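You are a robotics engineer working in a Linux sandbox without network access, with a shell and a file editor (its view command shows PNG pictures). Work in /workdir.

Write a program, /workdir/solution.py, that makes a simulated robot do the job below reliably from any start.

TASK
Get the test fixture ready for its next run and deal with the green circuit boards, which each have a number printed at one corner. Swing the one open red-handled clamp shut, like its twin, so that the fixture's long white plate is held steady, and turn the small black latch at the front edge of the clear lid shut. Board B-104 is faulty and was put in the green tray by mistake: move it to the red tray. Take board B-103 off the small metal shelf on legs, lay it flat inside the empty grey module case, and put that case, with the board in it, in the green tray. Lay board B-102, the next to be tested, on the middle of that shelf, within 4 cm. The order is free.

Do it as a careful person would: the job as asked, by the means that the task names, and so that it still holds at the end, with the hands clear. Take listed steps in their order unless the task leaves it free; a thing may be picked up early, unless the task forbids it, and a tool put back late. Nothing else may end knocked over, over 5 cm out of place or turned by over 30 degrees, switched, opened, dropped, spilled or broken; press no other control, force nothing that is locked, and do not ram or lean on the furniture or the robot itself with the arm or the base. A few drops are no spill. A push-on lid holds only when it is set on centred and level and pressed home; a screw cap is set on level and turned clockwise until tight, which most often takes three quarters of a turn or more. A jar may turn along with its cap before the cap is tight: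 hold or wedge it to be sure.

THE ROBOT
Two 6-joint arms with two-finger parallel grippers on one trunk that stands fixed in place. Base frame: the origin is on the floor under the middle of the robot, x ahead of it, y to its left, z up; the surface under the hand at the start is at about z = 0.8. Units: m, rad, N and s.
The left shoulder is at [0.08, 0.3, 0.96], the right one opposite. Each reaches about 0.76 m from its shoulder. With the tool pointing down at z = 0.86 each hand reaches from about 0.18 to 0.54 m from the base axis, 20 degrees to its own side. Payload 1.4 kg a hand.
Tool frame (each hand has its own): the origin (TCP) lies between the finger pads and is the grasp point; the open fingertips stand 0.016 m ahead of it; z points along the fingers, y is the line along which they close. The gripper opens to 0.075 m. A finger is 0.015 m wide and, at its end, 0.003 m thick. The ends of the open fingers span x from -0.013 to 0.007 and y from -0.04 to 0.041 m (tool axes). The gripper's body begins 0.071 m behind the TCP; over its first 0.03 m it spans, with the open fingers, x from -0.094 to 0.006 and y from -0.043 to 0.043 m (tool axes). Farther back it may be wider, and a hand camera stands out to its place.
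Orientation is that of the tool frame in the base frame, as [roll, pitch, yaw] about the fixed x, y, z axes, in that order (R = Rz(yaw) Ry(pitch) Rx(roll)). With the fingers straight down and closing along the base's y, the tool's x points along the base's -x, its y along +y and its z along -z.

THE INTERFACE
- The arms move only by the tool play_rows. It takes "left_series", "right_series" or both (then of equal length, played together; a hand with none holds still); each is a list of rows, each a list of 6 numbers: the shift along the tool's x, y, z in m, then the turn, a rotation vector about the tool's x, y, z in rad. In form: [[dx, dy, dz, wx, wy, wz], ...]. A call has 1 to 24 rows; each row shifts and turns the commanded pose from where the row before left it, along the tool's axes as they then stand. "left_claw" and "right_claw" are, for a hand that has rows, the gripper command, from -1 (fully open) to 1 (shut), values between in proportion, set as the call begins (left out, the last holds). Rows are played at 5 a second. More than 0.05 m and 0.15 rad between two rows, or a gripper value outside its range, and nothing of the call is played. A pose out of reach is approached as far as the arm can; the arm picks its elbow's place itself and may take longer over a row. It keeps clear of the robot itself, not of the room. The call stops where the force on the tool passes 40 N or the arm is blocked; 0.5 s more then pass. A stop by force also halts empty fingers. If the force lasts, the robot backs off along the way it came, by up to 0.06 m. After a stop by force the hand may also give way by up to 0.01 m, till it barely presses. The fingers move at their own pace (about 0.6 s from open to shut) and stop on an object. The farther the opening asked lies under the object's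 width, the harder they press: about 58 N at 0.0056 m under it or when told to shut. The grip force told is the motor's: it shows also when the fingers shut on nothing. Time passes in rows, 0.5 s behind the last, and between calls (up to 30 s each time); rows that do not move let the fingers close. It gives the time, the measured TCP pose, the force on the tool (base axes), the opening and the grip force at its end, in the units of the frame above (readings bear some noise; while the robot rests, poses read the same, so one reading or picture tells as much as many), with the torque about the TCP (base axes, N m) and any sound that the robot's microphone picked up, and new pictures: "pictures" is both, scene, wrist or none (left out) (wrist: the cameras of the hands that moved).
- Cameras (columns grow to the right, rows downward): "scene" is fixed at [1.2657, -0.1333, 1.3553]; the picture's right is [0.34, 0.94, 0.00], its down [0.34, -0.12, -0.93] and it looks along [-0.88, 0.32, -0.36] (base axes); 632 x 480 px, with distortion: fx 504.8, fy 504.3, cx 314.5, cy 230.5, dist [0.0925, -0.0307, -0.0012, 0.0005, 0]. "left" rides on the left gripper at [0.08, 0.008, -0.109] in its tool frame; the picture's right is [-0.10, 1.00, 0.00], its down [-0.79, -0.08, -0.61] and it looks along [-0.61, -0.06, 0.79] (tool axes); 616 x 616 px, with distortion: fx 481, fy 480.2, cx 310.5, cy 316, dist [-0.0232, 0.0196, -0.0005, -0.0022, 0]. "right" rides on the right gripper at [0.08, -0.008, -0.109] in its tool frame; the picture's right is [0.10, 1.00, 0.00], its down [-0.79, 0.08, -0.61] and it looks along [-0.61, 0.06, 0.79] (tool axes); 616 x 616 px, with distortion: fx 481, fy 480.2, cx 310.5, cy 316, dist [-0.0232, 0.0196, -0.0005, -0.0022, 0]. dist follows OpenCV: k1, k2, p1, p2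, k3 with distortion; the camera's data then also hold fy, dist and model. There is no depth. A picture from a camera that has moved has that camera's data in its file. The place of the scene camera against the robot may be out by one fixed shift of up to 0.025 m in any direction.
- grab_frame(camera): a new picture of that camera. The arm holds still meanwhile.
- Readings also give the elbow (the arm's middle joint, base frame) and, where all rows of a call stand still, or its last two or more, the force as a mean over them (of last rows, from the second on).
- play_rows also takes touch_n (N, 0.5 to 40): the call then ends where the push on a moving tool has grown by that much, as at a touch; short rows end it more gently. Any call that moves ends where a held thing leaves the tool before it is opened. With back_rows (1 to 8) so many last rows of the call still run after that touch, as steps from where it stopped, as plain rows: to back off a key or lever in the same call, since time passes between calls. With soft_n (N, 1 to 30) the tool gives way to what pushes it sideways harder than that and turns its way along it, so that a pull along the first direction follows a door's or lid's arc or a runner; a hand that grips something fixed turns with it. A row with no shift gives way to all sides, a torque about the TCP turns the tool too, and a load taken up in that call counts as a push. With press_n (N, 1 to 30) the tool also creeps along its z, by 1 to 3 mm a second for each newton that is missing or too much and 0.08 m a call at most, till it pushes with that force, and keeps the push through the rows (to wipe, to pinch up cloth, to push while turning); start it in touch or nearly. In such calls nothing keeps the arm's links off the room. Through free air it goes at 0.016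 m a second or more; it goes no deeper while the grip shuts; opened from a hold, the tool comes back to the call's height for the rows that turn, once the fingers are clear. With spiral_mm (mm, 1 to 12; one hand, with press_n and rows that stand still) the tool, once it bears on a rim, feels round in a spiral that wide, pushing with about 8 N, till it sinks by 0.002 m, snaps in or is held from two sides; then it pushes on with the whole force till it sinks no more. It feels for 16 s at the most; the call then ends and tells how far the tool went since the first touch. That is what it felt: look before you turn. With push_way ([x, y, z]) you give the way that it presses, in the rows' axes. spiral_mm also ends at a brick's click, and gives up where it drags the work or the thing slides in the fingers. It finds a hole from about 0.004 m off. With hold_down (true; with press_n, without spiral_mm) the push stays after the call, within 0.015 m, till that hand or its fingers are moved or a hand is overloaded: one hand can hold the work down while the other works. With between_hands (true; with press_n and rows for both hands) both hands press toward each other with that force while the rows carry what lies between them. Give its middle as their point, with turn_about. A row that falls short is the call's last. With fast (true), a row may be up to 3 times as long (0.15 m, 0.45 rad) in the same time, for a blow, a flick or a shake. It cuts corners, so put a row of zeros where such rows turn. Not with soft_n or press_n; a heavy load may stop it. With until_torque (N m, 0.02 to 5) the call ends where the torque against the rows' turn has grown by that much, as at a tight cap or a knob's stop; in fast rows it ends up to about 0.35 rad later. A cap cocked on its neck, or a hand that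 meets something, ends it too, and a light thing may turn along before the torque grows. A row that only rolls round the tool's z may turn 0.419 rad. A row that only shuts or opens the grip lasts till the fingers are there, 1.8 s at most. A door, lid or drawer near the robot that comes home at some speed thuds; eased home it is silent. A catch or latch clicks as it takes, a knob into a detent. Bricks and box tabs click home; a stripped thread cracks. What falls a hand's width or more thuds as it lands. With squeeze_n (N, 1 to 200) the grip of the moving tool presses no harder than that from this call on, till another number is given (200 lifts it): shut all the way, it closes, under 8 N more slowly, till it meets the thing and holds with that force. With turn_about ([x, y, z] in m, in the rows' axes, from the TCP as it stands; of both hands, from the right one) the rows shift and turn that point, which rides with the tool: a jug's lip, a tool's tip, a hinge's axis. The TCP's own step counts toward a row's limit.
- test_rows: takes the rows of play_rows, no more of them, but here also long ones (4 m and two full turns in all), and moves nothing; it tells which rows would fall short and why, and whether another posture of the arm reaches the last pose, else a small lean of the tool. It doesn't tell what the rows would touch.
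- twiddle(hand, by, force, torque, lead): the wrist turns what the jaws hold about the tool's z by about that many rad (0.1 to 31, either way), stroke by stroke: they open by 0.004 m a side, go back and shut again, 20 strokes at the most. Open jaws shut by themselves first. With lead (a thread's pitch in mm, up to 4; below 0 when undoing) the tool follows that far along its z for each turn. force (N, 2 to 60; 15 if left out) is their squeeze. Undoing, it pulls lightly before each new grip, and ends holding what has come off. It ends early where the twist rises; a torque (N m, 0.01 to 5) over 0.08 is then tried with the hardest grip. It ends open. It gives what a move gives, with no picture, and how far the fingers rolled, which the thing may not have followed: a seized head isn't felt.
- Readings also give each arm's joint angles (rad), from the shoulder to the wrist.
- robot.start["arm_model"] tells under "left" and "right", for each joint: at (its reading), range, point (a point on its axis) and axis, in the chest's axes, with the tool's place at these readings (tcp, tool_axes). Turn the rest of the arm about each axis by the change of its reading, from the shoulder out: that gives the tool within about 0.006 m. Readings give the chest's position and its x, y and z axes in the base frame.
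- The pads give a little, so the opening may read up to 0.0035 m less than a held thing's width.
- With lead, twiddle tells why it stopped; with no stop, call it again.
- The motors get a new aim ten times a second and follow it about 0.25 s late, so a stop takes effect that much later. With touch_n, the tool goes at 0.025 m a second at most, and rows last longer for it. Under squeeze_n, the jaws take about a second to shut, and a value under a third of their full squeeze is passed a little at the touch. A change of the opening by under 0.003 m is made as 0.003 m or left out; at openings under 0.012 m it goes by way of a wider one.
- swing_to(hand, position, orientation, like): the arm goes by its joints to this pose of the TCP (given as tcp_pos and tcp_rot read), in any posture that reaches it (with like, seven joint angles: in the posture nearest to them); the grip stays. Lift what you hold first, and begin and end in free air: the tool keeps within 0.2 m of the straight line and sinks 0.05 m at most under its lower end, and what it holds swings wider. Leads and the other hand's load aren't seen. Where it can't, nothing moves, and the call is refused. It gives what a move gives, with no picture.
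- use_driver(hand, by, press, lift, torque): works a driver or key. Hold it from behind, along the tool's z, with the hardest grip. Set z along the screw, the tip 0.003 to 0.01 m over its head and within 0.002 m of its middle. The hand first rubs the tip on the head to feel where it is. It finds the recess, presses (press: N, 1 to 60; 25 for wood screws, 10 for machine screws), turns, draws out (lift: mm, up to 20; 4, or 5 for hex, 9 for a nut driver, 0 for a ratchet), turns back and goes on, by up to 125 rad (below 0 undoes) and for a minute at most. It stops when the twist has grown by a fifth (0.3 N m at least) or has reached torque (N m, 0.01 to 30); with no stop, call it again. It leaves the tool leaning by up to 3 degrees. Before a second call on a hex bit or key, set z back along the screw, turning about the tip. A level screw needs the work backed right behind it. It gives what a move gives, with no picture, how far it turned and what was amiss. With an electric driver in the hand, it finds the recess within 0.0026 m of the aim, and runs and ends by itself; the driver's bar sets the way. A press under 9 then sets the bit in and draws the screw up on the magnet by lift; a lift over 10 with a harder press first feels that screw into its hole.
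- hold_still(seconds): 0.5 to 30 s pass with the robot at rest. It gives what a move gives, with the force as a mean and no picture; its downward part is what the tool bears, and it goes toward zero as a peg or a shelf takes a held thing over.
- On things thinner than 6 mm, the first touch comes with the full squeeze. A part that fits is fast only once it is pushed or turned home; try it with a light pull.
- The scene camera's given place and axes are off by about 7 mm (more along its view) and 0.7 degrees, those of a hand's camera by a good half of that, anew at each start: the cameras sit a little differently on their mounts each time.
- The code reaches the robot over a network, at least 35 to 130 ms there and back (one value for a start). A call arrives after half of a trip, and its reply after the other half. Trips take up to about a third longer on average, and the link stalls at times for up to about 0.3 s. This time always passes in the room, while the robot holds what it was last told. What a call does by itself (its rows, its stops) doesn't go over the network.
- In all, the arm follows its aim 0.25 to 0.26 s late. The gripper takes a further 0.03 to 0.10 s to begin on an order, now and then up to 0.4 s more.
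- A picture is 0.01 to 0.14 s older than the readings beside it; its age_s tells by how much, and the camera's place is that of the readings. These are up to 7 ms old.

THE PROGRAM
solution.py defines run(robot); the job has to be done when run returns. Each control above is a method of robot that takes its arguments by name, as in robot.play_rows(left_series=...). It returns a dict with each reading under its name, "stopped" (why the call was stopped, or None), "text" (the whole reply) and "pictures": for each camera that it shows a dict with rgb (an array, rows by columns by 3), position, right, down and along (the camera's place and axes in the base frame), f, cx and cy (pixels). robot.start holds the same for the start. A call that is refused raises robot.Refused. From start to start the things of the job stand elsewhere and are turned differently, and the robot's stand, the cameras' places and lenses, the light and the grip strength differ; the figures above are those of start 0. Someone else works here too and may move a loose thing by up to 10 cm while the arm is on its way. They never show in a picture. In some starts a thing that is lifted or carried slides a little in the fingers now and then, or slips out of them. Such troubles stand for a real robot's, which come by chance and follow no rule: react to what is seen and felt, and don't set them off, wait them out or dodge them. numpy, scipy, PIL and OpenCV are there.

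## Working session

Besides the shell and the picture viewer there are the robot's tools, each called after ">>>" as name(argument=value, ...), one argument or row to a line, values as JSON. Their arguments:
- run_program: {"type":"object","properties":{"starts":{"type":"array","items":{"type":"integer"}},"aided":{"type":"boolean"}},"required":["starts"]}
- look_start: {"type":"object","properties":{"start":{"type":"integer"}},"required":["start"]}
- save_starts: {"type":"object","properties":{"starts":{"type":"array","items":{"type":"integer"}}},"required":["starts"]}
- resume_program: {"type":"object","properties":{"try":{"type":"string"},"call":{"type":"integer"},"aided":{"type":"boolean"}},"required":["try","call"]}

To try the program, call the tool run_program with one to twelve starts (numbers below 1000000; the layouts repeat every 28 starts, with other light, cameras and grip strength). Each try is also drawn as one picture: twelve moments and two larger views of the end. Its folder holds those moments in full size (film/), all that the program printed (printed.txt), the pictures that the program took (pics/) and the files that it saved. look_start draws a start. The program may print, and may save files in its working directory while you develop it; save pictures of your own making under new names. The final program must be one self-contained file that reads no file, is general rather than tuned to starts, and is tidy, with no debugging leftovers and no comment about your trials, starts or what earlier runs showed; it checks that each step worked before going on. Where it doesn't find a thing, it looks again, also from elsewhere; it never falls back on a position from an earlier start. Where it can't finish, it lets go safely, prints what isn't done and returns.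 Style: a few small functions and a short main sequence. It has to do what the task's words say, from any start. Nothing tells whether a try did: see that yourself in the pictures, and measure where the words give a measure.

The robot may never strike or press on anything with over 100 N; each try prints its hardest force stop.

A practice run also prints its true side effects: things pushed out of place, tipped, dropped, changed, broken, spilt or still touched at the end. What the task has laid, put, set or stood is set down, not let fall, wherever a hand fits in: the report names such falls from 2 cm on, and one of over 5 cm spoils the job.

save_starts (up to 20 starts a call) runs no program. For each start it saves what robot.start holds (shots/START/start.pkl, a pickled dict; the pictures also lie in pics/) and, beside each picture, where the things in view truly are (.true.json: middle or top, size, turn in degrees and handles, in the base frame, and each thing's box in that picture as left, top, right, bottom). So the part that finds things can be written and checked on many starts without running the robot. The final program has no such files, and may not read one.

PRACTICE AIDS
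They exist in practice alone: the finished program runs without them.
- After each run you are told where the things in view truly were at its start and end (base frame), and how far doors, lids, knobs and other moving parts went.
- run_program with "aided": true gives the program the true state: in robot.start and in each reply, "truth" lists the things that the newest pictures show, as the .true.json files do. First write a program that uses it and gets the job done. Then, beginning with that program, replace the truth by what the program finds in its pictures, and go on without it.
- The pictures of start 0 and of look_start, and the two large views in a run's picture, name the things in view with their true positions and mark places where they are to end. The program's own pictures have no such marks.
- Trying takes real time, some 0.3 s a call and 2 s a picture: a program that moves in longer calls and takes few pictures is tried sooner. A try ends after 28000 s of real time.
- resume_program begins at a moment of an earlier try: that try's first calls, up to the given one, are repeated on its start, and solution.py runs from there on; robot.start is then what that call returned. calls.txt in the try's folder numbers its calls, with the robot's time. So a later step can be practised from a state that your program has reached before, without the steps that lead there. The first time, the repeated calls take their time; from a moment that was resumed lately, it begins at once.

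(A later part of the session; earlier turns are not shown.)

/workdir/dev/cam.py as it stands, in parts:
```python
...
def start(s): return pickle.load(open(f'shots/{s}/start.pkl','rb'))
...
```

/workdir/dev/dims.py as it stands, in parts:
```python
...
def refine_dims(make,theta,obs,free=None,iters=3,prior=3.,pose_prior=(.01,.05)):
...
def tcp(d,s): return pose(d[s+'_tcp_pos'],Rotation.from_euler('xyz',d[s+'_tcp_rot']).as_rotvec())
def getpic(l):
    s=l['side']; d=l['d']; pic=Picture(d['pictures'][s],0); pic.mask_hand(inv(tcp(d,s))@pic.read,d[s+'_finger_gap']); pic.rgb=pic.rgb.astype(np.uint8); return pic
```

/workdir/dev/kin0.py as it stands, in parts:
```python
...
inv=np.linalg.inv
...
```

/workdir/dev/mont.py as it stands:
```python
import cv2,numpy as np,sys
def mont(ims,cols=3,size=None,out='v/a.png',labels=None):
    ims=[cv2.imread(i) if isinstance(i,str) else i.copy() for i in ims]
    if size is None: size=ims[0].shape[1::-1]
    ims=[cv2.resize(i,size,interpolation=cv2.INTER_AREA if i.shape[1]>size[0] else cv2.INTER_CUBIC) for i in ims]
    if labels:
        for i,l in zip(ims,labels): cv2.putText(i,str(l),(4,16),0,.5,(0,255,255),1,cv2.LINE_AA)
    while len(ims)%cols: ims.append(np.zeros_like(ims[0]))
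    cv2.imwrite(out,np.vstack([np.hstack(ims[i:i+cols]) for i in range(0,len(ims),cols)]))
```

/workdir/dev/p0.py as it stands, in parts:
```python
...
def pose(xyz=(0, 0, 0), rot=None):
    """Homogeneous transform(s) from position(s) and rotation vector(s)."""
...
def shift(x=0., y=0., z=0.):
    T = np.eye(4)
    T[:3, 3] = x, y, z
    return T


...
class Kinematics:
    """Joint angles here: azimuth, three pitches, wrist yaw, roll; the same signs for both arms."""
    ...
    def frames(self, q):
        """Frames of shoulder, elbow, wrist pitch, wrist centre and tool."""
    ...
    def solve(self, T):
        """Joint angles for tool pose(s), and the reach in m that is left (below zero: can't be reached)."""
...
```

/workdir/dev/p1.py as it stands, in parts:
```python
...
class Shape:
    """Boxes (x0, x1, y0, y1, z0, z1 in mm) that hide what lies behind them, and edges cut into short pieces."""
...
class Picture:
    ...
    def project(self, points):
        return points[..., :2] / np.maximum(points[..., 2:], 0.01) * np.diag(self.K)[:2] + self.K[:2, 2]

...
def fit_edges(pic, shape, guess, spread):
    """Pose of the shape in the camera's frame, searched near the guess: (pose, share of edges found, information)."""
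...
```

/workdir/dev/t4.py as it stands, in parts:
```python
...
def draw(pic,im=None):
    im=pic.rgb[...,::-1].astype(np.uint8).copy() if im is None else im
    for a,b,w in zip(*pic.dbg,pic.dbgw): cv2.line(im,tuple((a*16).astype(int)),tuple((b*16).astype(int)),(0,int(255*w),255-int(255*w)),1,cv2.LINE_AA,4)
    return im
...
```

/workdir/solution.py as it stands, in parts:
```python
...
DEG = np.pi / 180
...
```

View /workdir/v/a.png

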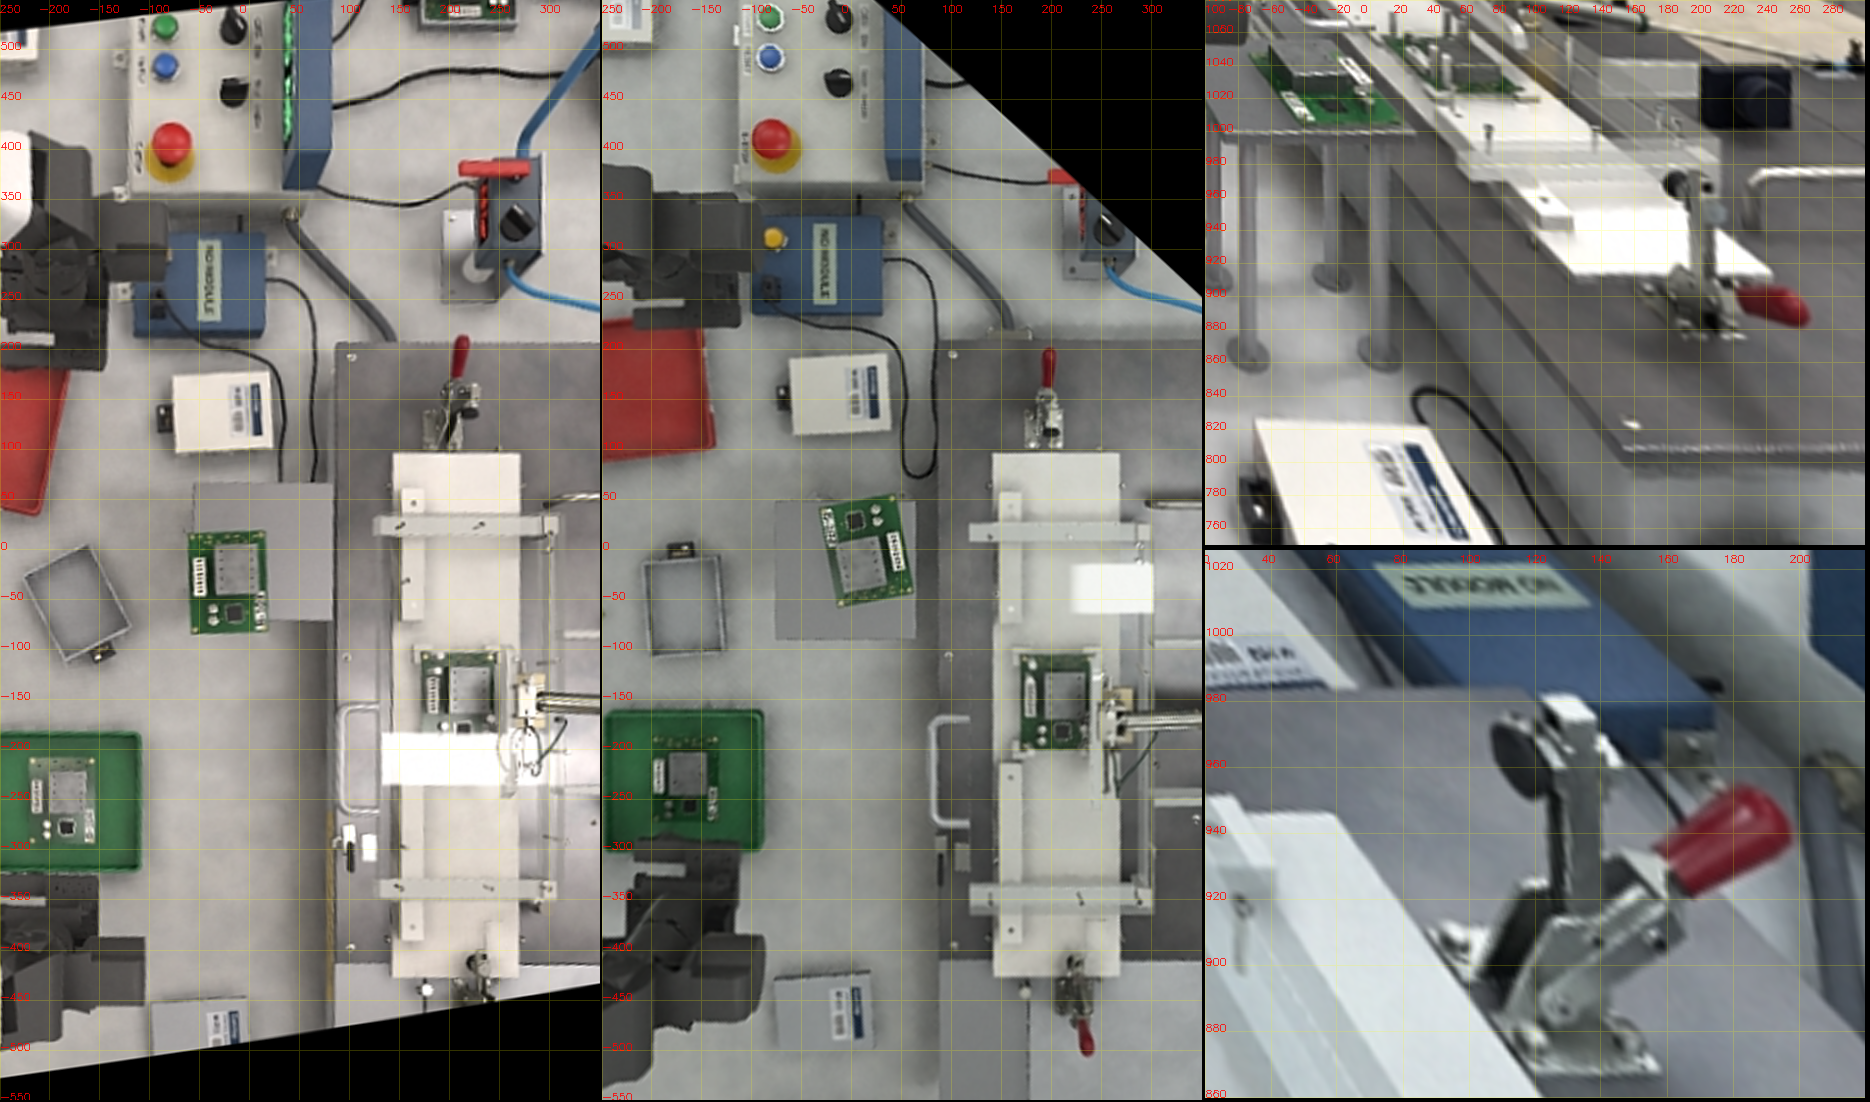

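```bash
cd /workdir; cat > dev/t10.py <<'E'
from dims import *
from mont import mont
from t4 import draw
np.set_printoptions(precision=2,suppress=True,linewidth=200)
def six_(T): return np.c_[T[:,:3,3],Rotation.from_matrix(T[:,:3,:3]).as_rotvec()]
def calibrated(st,run):
    "list of (pic, true camera pose, log entry)"
    log=pickle.load(open(f'runs/{run}/log.pkl','rb')); D=pickle.load(open(f'dev/cal{st}.pkl','rb')); d0=pickle.load(open(f'shots/{st}/start.pkl','rb')); out=[]
    for side in('left','right'):
        k=Kinematics(d0,side); O=[o for o in D if o['side']==side and o['score']>.62]
        for o in O: o['qq']=k.solve(o['tcp'])[0]; o['L']=np.linalg.cholesky(inv(inv(o['info'])+np.diag([1e-3]*3+[.005]*3)**2)).T
        o={n:np.array([o[n] for o in O]) for n in O[0]}; S=np.array([[.03]*6,[.004]*3+[.01]*3,[.01]*3+[.005]*3])
        def cam(x,q,m): p=x.reshape(3,6)*S; return pose(p[2,:3],p[2,3:])@k.frames(q+p[0])[-1]@m@pose(p[1,:3],p[1,3:])
        f=lambda x:np.r_[np.einsum('nij,nj->ni',o['L'],six_(inv(o['T'])@inv(cam(x,o['qq'],o['mount']))@o['B'])).ravel(),x]
        x=least_squares(f,np.zeros(18),loss='soft_l1',f_scale=2).x
        for l in log:
            if l['side']==side and side in l['d'].get('pictures',{}) and 'left_tcp_pos' in l['d']:
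                pic=getpic(l); T=tcp(l['d'],side); out.append((pic,cam(x,k.solve(T)[0],inv(T)@pic.read),l))
    return out
def truth(st):
    T={}
    for c in('scene','left','right'):
        for t in json.load(open(f'shots/{st}/pics/000_{c}.true.json'))['things']: T[t['name']]=t
    return T
def case(t):
    a,b,h,ia,ib,fl,sx,sy,s0,s1=t
    return Shape([(-a,a,-b,-ib,0,h),(-a,a,ib,b,0,h),(-a,-ia,-b,b,0,h),(ia,a,-b,b,0,h),(-a,a,-b,b,0,fl),(a,sx,-sy,sy,s0,s1)],
        [(-a,a,-b,b,h),(-a,a,-b,b,0,1),(-ia,ia,-ib,ib,h),(-ia,ia,-ib,ib,fl),(a+.3,sx,-sy,sy,s1),(a+.3,sx,-sy,sy,s0,1)],piece=12.3)
def tray(t):
    a,b,h,ia,ib,fl,a0,b0,h2=t
    return Shape([(-a0,a0,-b0,-ib,0,h),(-a0,a0,ib,b0,0,h),(-a0,-ia,-b0,b0,0,h),(ia,a0,-b0,b0,0,h)],
        [(-a,a,-b,b,h,-1),(-a0,a0,-b0,b0,0,1),(-ia,ia,-ib,ib,h2,1),(-ia,ia,-ib,ib,fl)],piece=16.3)
def shelf(t):
    a,b,th=t
    return Shape([(-a,a,-b,b,-th,0)],[(-a,a,-b,b,0),(-a,a,-b,b,-th,1)],piece=14)
if __name__=='__main__':
  views={st:calibrated(st,run) for run,st in (('004_start11',11),('004_start12',12),('003_start0',0))}; ims=[]
  for name,make,th in (('grey module case',case,[52,41,15,49,38,3,69,14,0.5,13]),('reject tray',tray,[85,75,21,81,71,3,85,75,21]),('pick-off shelf',shelf,[64,64,5])):
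    obs=[]
    for st,V in views.items():
        tr=truth(st); P=[]
        if make is case: t=tr[name]; P=[pose(t['centre'][:2]+[.8],[0,0,(t['yaw']+90)*DEG])@shift(-.0085)]
        if make is tray: P=[pose(t['centre'][:2]+[.8],[0,0,(t['yaw']+90)*DEG]) for t in (tr['reject tray'],tr['pass tray'])]
        if make is shelf: P=[shift(*tr[name]['top'])@shift(y=-.011)]
        for pic,C,l in V:
            for B in P:
                G=inv(C)@B; uv=pic.project(G[:3,3])
                if not(40<uv[0]<580 and 10<uv[1]<330) or G[2,3]>.42: continue
                T,s,info=fit_edges(pic,make(th),G,[.003]*3+[.012]*3)
                if s>.4 and len(pic.dbgw)>25: obs.append([pic,T])
    print(name,len(obs)); th=refine_dims(make,th,obs,iters=5,pose_prior=(.002,.01))
    for o in obs[::max(1,len(obs)//4)][:4]: fit_edges(o[0],make(th),o[1],[.001]*3+[.005]*3); ims.append(draw(o[0])[:410])
  mont(ims,cols=4,size=(462,308))
E
python3 dev/t10.py
```

```text
grey module case 25
[52.15 41.04 14.72 48.99 38.    2.28 69.1  13.6   0.01 13.12] rms 0.623 score 0.62
[52.21 41.1  14.51 48.97 38.01  1.88 69.11 13.14 -0.15 13.36] rms 0.547 score 0.664
[52.26 41.14 14.36 48.95 38.03  1.64 68.97 12.95 -0.21 13.5 ] rms 0.493 score 0.695
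[52.29 41.17 14.24 48.96 38.04  1.51 68.95 12.89 -0.29 13.49] rms 0.471 score 0.708
[52.3  41.18 14.17 48.97 38.03  1.43 68.95 12.88 -0.33 13.44] rms 0.464 score 0.712
reject tray 39
[84.95 74.66 21.28 80.95 70.97  3.34 84.79 74.7  21.59] rms 0.518 score 0.681
[84.9  74.49 21.36 80.91 70.94  3.46 84.71 74.59 21.78] rms 0.491 score 0.699
[84.89 74.48 21.3  80.88 70.95  3.43 84.66 74.55 21.87] rms 0.482 score 0.703
[84.86 74.46 21.29 80.85 70.93  3.45 84.61 74.5  21.93] rms 0.481 score 0.705
[84.85 74.44 21.26 80.84 70.93  3.42 84.6  74.49 21.98] rms 0.476 score 0.706
pick-off shelf 24
[64.1  63.85  5.24] rms 0.469 score 0.668
[64.17 63.75  5.53] rms 0.475 score 0.67
[64.22 63.65  5.91] rms 0.475 score 0.671
[64.25 63.53  6.54] rms 0.493 score 0.677
[64.26 63.39  7.4 ] rms 0.524 score 0.687
```

View /workdir/v/a.png

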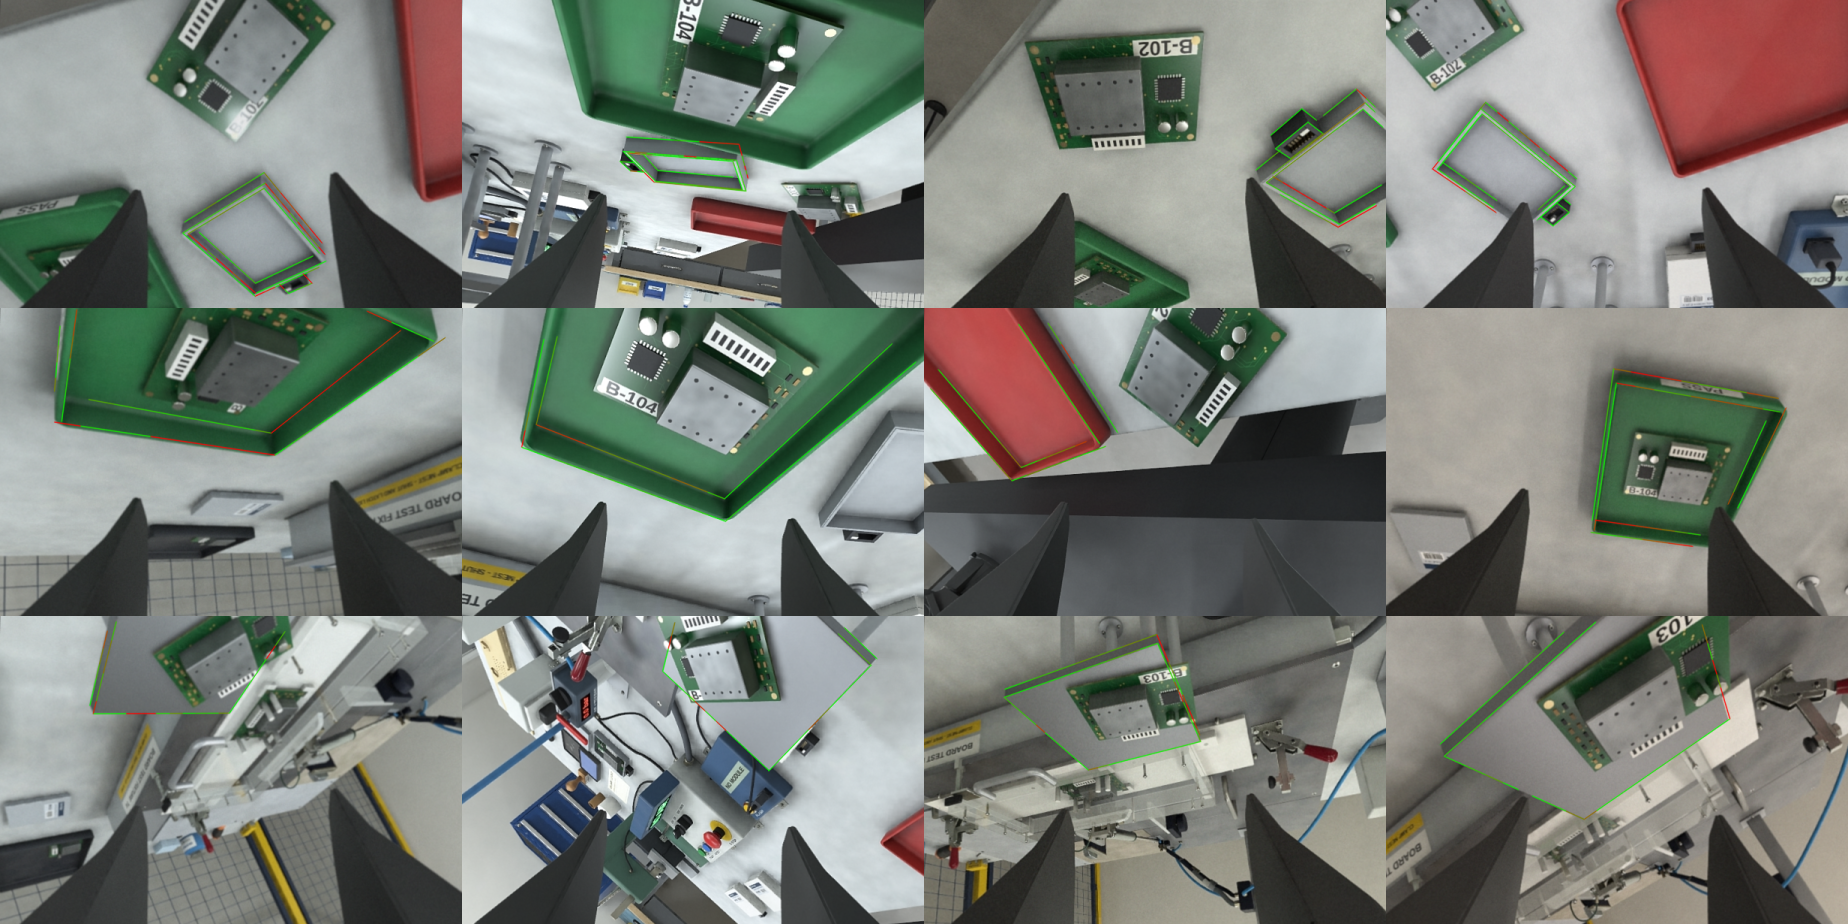

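```bash
cd /workdir; ls; ls dev runs; cat dev/p0.py; cat dev/p1.py
```

```text
dev
pics
runs
shots
solution.py
start0
tbl.py
v
dev:
cal0.pkl
cal11.pkl
cal12.pkl
cam.py
dims.py
e1.py
e2.py
kin0.py
mont.py
p0.py
p1.py
t1.py
t10.py
t2.py
t3.py
t4.py
t5.py
t6.py
t7.py
t8.py
t9.py

runs:
003_start0
004_start11
004_start12
import cv2
import numpy as np
from scipy.optimize import least_squares
from scipy.spatial.transform import Rotation

inv = np.linalg.inv
norm = np.linalg.norm
DEG = np.pi / 180


def pose(xyz=(0, 0, 0), rot=None):
    """Homogeneous transform(s) from position(s) and rotation vector(s)."""
    xyz, rot = np.broadcast_arrays(np.asarray(xyz, float), np.zeros(3) if rot is None else rot)
    T = np.zeros(xyz.shape[:-1] + (4, 4))
    T[..., :3, :3] = Rotation.from_rotvec(rot.reshape(-1, 3).copy()).as_matrix().reshape(xyz.shape + (3,))
    T[..., :3, 3], T[..., 3, 3] = xyz, 1
    return T


def turn(axis, angle):
    """Turn(s) about the x, y or z axis (0, 1, 2)."""
    i, j = (axis + 1) % 3, (axis + 2) % 3
    T = np.tile(np.eye(4), np.shape(angle) + (1, 1))
    T[..., i, i] = T[..., j, j] = np.cos(angle)
    T[..., j, i], T[..., i, j] = np.sin(angle), -np.sin(angle)
    return T


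def shift(x=0., y=0., z=0.):
    T = np.eye(4)
    T[:3, 3] = x, y, z
    return T


def six(T):
    """Position and rotation vector of a transform."""
    return np.r_[T[:3, 3], Rotation.from_matrix(T[:3, :3]).as_rotvec()]


def apply(T, points):
    return np.asarray(points, float) @ np.swapaxes(T[..., :3, :3], -1, -2) + (T[..., None, :3, 3] if T.ndim > 2 else T[:3, 3])


def aim(azimuth, tilt, roll=0.):
    """Tool orientation: leaning from straight down by tilt toward azimuth, rolled about the fingers."""
    return turn(2, azimuth) @ turn(1, np.pi - np.asarray(tilt)) @ turn(2, roll)


def at(xyz, T):
    T = np.array(T)
    T[..., :3, 3] = xyz
    return T


class Kinematics:
    """Joint angles here: azimuth, three pitches, wrist yaw, roll; the same signs for both arms."""

    def __init__(self, start, side):
        m = start["arm_model"][side]
        real = [0, 1, 3, 4, 5, 6]
        p, axis = np.array(m["point"])[real] + start["chest position"], np.array(m["axis"])[real]
        s = np.sign(axis[0, 2])
        self.sign, self.zero = np.array([s, 1, 1, 1, s, s]), np.array([0, 0, 0, 0, np.pi / 2, 0])
        self.limits = np.sort((np.array(m["range"])[real] - self.zero[:, None]) * self.sign[:, None])
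        q = self.angles(m["at"])
        wrist = p[5] + axis[5] * ((p[4] - p[5]) @ axis[5])
        self.base = np.r_[p[0, :2], p[1, 2]]
        self.length = [norm(b - a) for a, b in zip([self.base, *p[1:4]], [*p[1:4], wrist])]
        self.bend = q[1] + q[2] - np.arccos((p[3, 2] - p[2, 2]) / self.length[2])
        self.hand = shift(*np.array(m["tool_axes"]) @ (np.add(m["tcp"], start["chest position"]) - wrist))

    def angles(self, reading):
        return (np.array(reading)[[0, 1, 3, 4, 5, 6]] - self.zero) * self.sign

    def frames(self, q):
        """Frames of shoulder, elbow, wrist pitch, wrist centre and tool."""
        q, (l0, l1, l2, l3) = np.moveaxis(q, -1, 0), self.length
        shoulder = shift(*self.base) @ turn(2, q[0]) @ shift(x=l0) @ turn(1, q[1])
        elbow = shoulder @ shift(z=l1) @ turn(1, q[2] - self.bend)
        pitch = elbow @ shift(z=l2) @ turn(1, q[3] + self.bend)
        wrist = pitch @ shift(z=l3) @ turn(0, q[4])
        return shoulder, elbow, pitch, wrist, wrist @ turn(2, q[5]) @ self.hand

    def solve(self, T):
        """Joint angles for tool pose(s), and the reach in m that is left (below zero: can't be reached)."""
        l0, l1, l2, l3 = self.length
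        w = (T @ inv(self.hand))[..., :3, 3] - self.base
        azimuth = np.arctan2(w[..., 1], w[..., 0])
        R = turn(2, -azimuth) @ T
        pitch = np.arctan2(R[..., 0, 2], R[..., 2, 2]) % (2 * np.pi)
        r, z = np.hypot(w[..., 0], w[..., 1]) - l0 - l3 * np.sin(pitch), w[..., 2] - l3 * np.cos(pitch)
        d = np.hypot(r, z)
        elbow = np.arccos(np.clip((d * d - l1 * l1 - l2 * l2) / (2 * l1 * l2), -1, 1))
        upper = np.arctan2(r, z) - np.arctan2(l2 * np.sin(elbow), l1 + l2 * np.cos(elbow))
        q = np.stack([azimuth, upper, elbow + self.bend, pitch - upper - elbow - self.bend,
                      -np.arcsin(np.clip(R[..., 1, 2], -1, 1)), np.arctan2(R[..., 1, 0], R[..., 1, 1])], -1)
        play = np.minimum(q - self.limits[:, 0], self.limits[:, 1] - q).min(-1)
        return q, np.minimum(l1 + l2 - d, 0.1 * play)
from p0 import *


class Shape:
    """Boxes (x0, x1, y0, y1, z0, z1 in mm) that hide what lies behind them, and edges cut into short pieces."""

    def __init__(self, solids, rings, piece=12):
        self.solids = np.array(solids, float).reshape(-1, 3, 2) / 1000
        ends, facing = [], []
        for x0, x1, y0, y1, z, *side in rings:
            corners = np.array([(x0, y0, z), (x1, y0, z), (x1, y1, z), (x0, y1, z), (x0, y0, z)], float)
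            for a, b in zip(corners, corners[1:]):
                cuts = np.linspace(a, b, int(np.ceil(norm(b - a) / piece)) + 1)
                ends += zip(cuts, cuts[1:])
                facing += [np.cross(b - a, (0, 0, sum(side)))] * (len(cuts) - 1)
        self.ends, self.facing = np.array(ends) / 1000, np.array(facing)

    def hides(self, eye, points):
        """Whether a solid lies between the eye and each point."""
        ray = (points - eye)[:, None, :, None] + 1e-12
        t = np.sort((self.solids + (2e-4, -2e-4) - eye[:, None]) / ray, -1)
        enter, leave = t[..., 0].max(-1), t[..., 1].min(-1)
        return ((enter < leave) & (enter < 1) & (leave > 0)).any(1)


BOARD = Shape([(-47, 47, -36, 36, 0, 2), (-13, 33, -26, 14, 2, 17.7), (-12, 22, 22, 32, 2, 11),
               (-29, -21, 12, 20, 2, 11), (-40, -32, 12, 20, 2, 11)],
              [(-47, 47, -36, 36, 0, 1), (-47, 47, -36, 36, 2, -1), (-13, 33, -26, 14, 17.7), (-13, 33, -26, 14, 2),
               (-12, 22, 22, 32, 11), (-12, 22, 22, 32, 2), (-44, -10, -34, -24, 2)])


def sample(image, uv):
    uv = uv.astype(np.float32)
    flat = uv.reshape(len(uv), -1, 2)
    return cv2.remap(image, flat[..., 0], flat[..., 1], cv2.INTER_LINEAR,
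                     borderMode=cv2.BORDER_REPLICATE).reshape(uv.shape[:-1] + image.shape[2:])


class Picture:
    def __init__(self, data, gap):
        self.K = np.array([[data["f"], 0, data["cx"]], [0, data["fy"], data["cy"]], [0, 0, 1]])
        rgb = cv2.undistort(data["rgb"], self.K, np.array(data["dist"])).astype(np.float32)
        self.rgb = rgb
        self.tone = np.sqrt(cv2.GaussianBlur(rgb, (0, 0), 0.7) / 255 + 0.02)
        self.read = at(data["position"], pose(rot=Rotation.from_matrix(np.c_[data["right"], data["down"], data["along"]]).as_rotvec()))
        self.free = np.zeros(rgb.shape[:2], np.float32)
        self.free[5:-5, 5:-5] = 1

    def project(self, points):
        return points[..., :2] / np.maximum(points[..., 2:], 0.01) * np.diag(self.K)[:2] + self.K[:2, 2]

    def mask_hand(self, mount, gap):
        for s in (-1, 1):
            finger = [(x, s * (gap / 2 + y), z) for xs, ys, z in [((-.008, .007), (0, .004), .017), ((-.094, .007), (0, .027), -.06)] for x in xs for y in ys]
            body = [(x, s * y, z) for x in (-.094, .007) for y in (-.01, .07) for z in (-.06, -.085)]
            for part in (finger, body):
                hull = cv2.convexHull(self.project(apply(inv(mount), part)).astype(np.int32))
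                cv2.fillConvexPoly(self.free, hull, 0)
                cv2.polylines(self.free, [hull], True, 0, 8)


def edge_profiles(pic, shape, T, reach):
    """For each edge piece in view: the contrast across it, and how far it moves (px) with the shape's pose."""
    eye, mid = inv(T)[:3, 3], shape.ends.mean(1)
    a, b = (pic.project(apply(T, shape.ends[:, i])) for i in (0, 1))
    seen = (((eye - mid) * shape.facing).sum(1) >= 0) & (norm(b - a, axis=1) > 3)
    for t in (0.1, 0.9):
        seen &= (sample(pic.free, a + t * (b - a)) > 0.9) & ~shape.hides(eye, shape.ends[:, 0] * (1 - t) + shape.ends[:, 1] * t)
    if seen.sum() < 8:
        return None
    a, b, mid = a[seen], b[seen], mid[seen]
    normal = (b - a)[:, ::-1] * (1, -1) / norm(b - a, axis=1)[:, None]
    along = a[:, None] + (b - a)[:, None] * np.linspace(0.1, 0.9, 9)[:, None]
    across = np.arange(-reach - 0.5, reach + 1, 0.5)
    tone = sample(pic.tone, along[:, :, None] + normal[:, None, None] * across[:, None]).mean(1)
    contrast = norm(tone[:, 2:] - tone[:, :-2], axis=2)
    moved = pic.project(apply(T @ pose(np.eye(6)[:, :3] * 1e-5, np.eye(6)[:, 3:] * 1e-5), mid))
    jacobian = ((moved - pic.project(apply(T, mid))) * normal).sum(2).T / 1e-5
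    pic.dbg = (a, b)
    return contrast, jacobian


def edge_peaks(contrast, least=0.012):
    """Strength (0 to 1) and offset (px) of each local maximum of the contrast."""
    left, mid, right = contrast[:, :-2], contrast[:, 1:-1], contrast[:, 2:]
    strength = np.where((mid > left) & (mid >= right), mid ** 2 / (mid ** 2 + least ** 2), 0)
    offset = np.arange(mid.shape[1]) - (mid.shape[1] - 1) / 2 + 0.5 * (left - right) / np.minimum(left - 2 * mid + right, -1e-9)
    return strength, np.where(strength > 0, offset / 2, 99)


def fit_edges(pic, shape, guess, spread):
    """Pose of the shape in the camera's frame, searched near the guess: (pose, share of edges found, information)."""
    T, rng, spread = guess, np.random.default_rng(0), np.array(spread)
    for width in (1, 0.3):
        found = edge_profiles(pic, shape, T, 30)
        if found is None:
            return T, 0, None
        strength, J = edge_peaks(found[0])[0], found[1]
        mean, cov = np.zeros(6), np.diag(spread * width) ** 2
        for blur in np.array((3, 2.5, 2, 1.5, 1.2, 1, 0.8)) * max(width, .6):
            k = np.arange(-12, 13)
            near = np.lib.stride_tricks.sliding_window_view(np.pad(strength, ((0, 0), (12, 12))), 25, 1)
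            table = (near * np.exp(-0.5 * (k / 2 / blur) ** 2)).max(-1)
            tries = rng.multivariate_normal(mean, cov, 1500)
            column = np.clip(np.rint(2 * tries @ J.T).astype(int) + table.shape[1] // 2, 0, table.shape[1] - 1)
            score = table[np.arange(len(J)), column].sum(1) - 0.3 * (((tries + six(inv(guess) @ T)) / spread) ** 2).sum(1)
            best = tries[np.argsort(-score)[:40]]
            mean, cov = best[:10].mean(0), np.cov(best.T) * 1.3
        T = T @ pose(mean[:3], mean[3:])
    for blur in (1.5, 1, 0.7, 0.7):
        found = edge_profiles(pic, shape, T, 4)
        if found is None:
            return T, 0, None
        (strength, offset), J = edge_peaks(found[0]), found[1]
        weight = strength * np.exp(-0.5 * (offset / blur) ** 2)
        offset, weight = offset[np.arange(len(J)), weight.argmax(1)], weight.max(1)
        information = J.T @ (J * weight[:, None]) / 0.5 ** 2
        step = np.linalg.solve(information + np.diag(spread ** -2.), J.T @ (weight * offset) / 0.5 ** 2 - six(inv(guess) @ T) / spread ** 2)
        T = T @ pose(step[:3], step[3:])
    pic.dbgw = weight
    return T, weight.mean(), information
```

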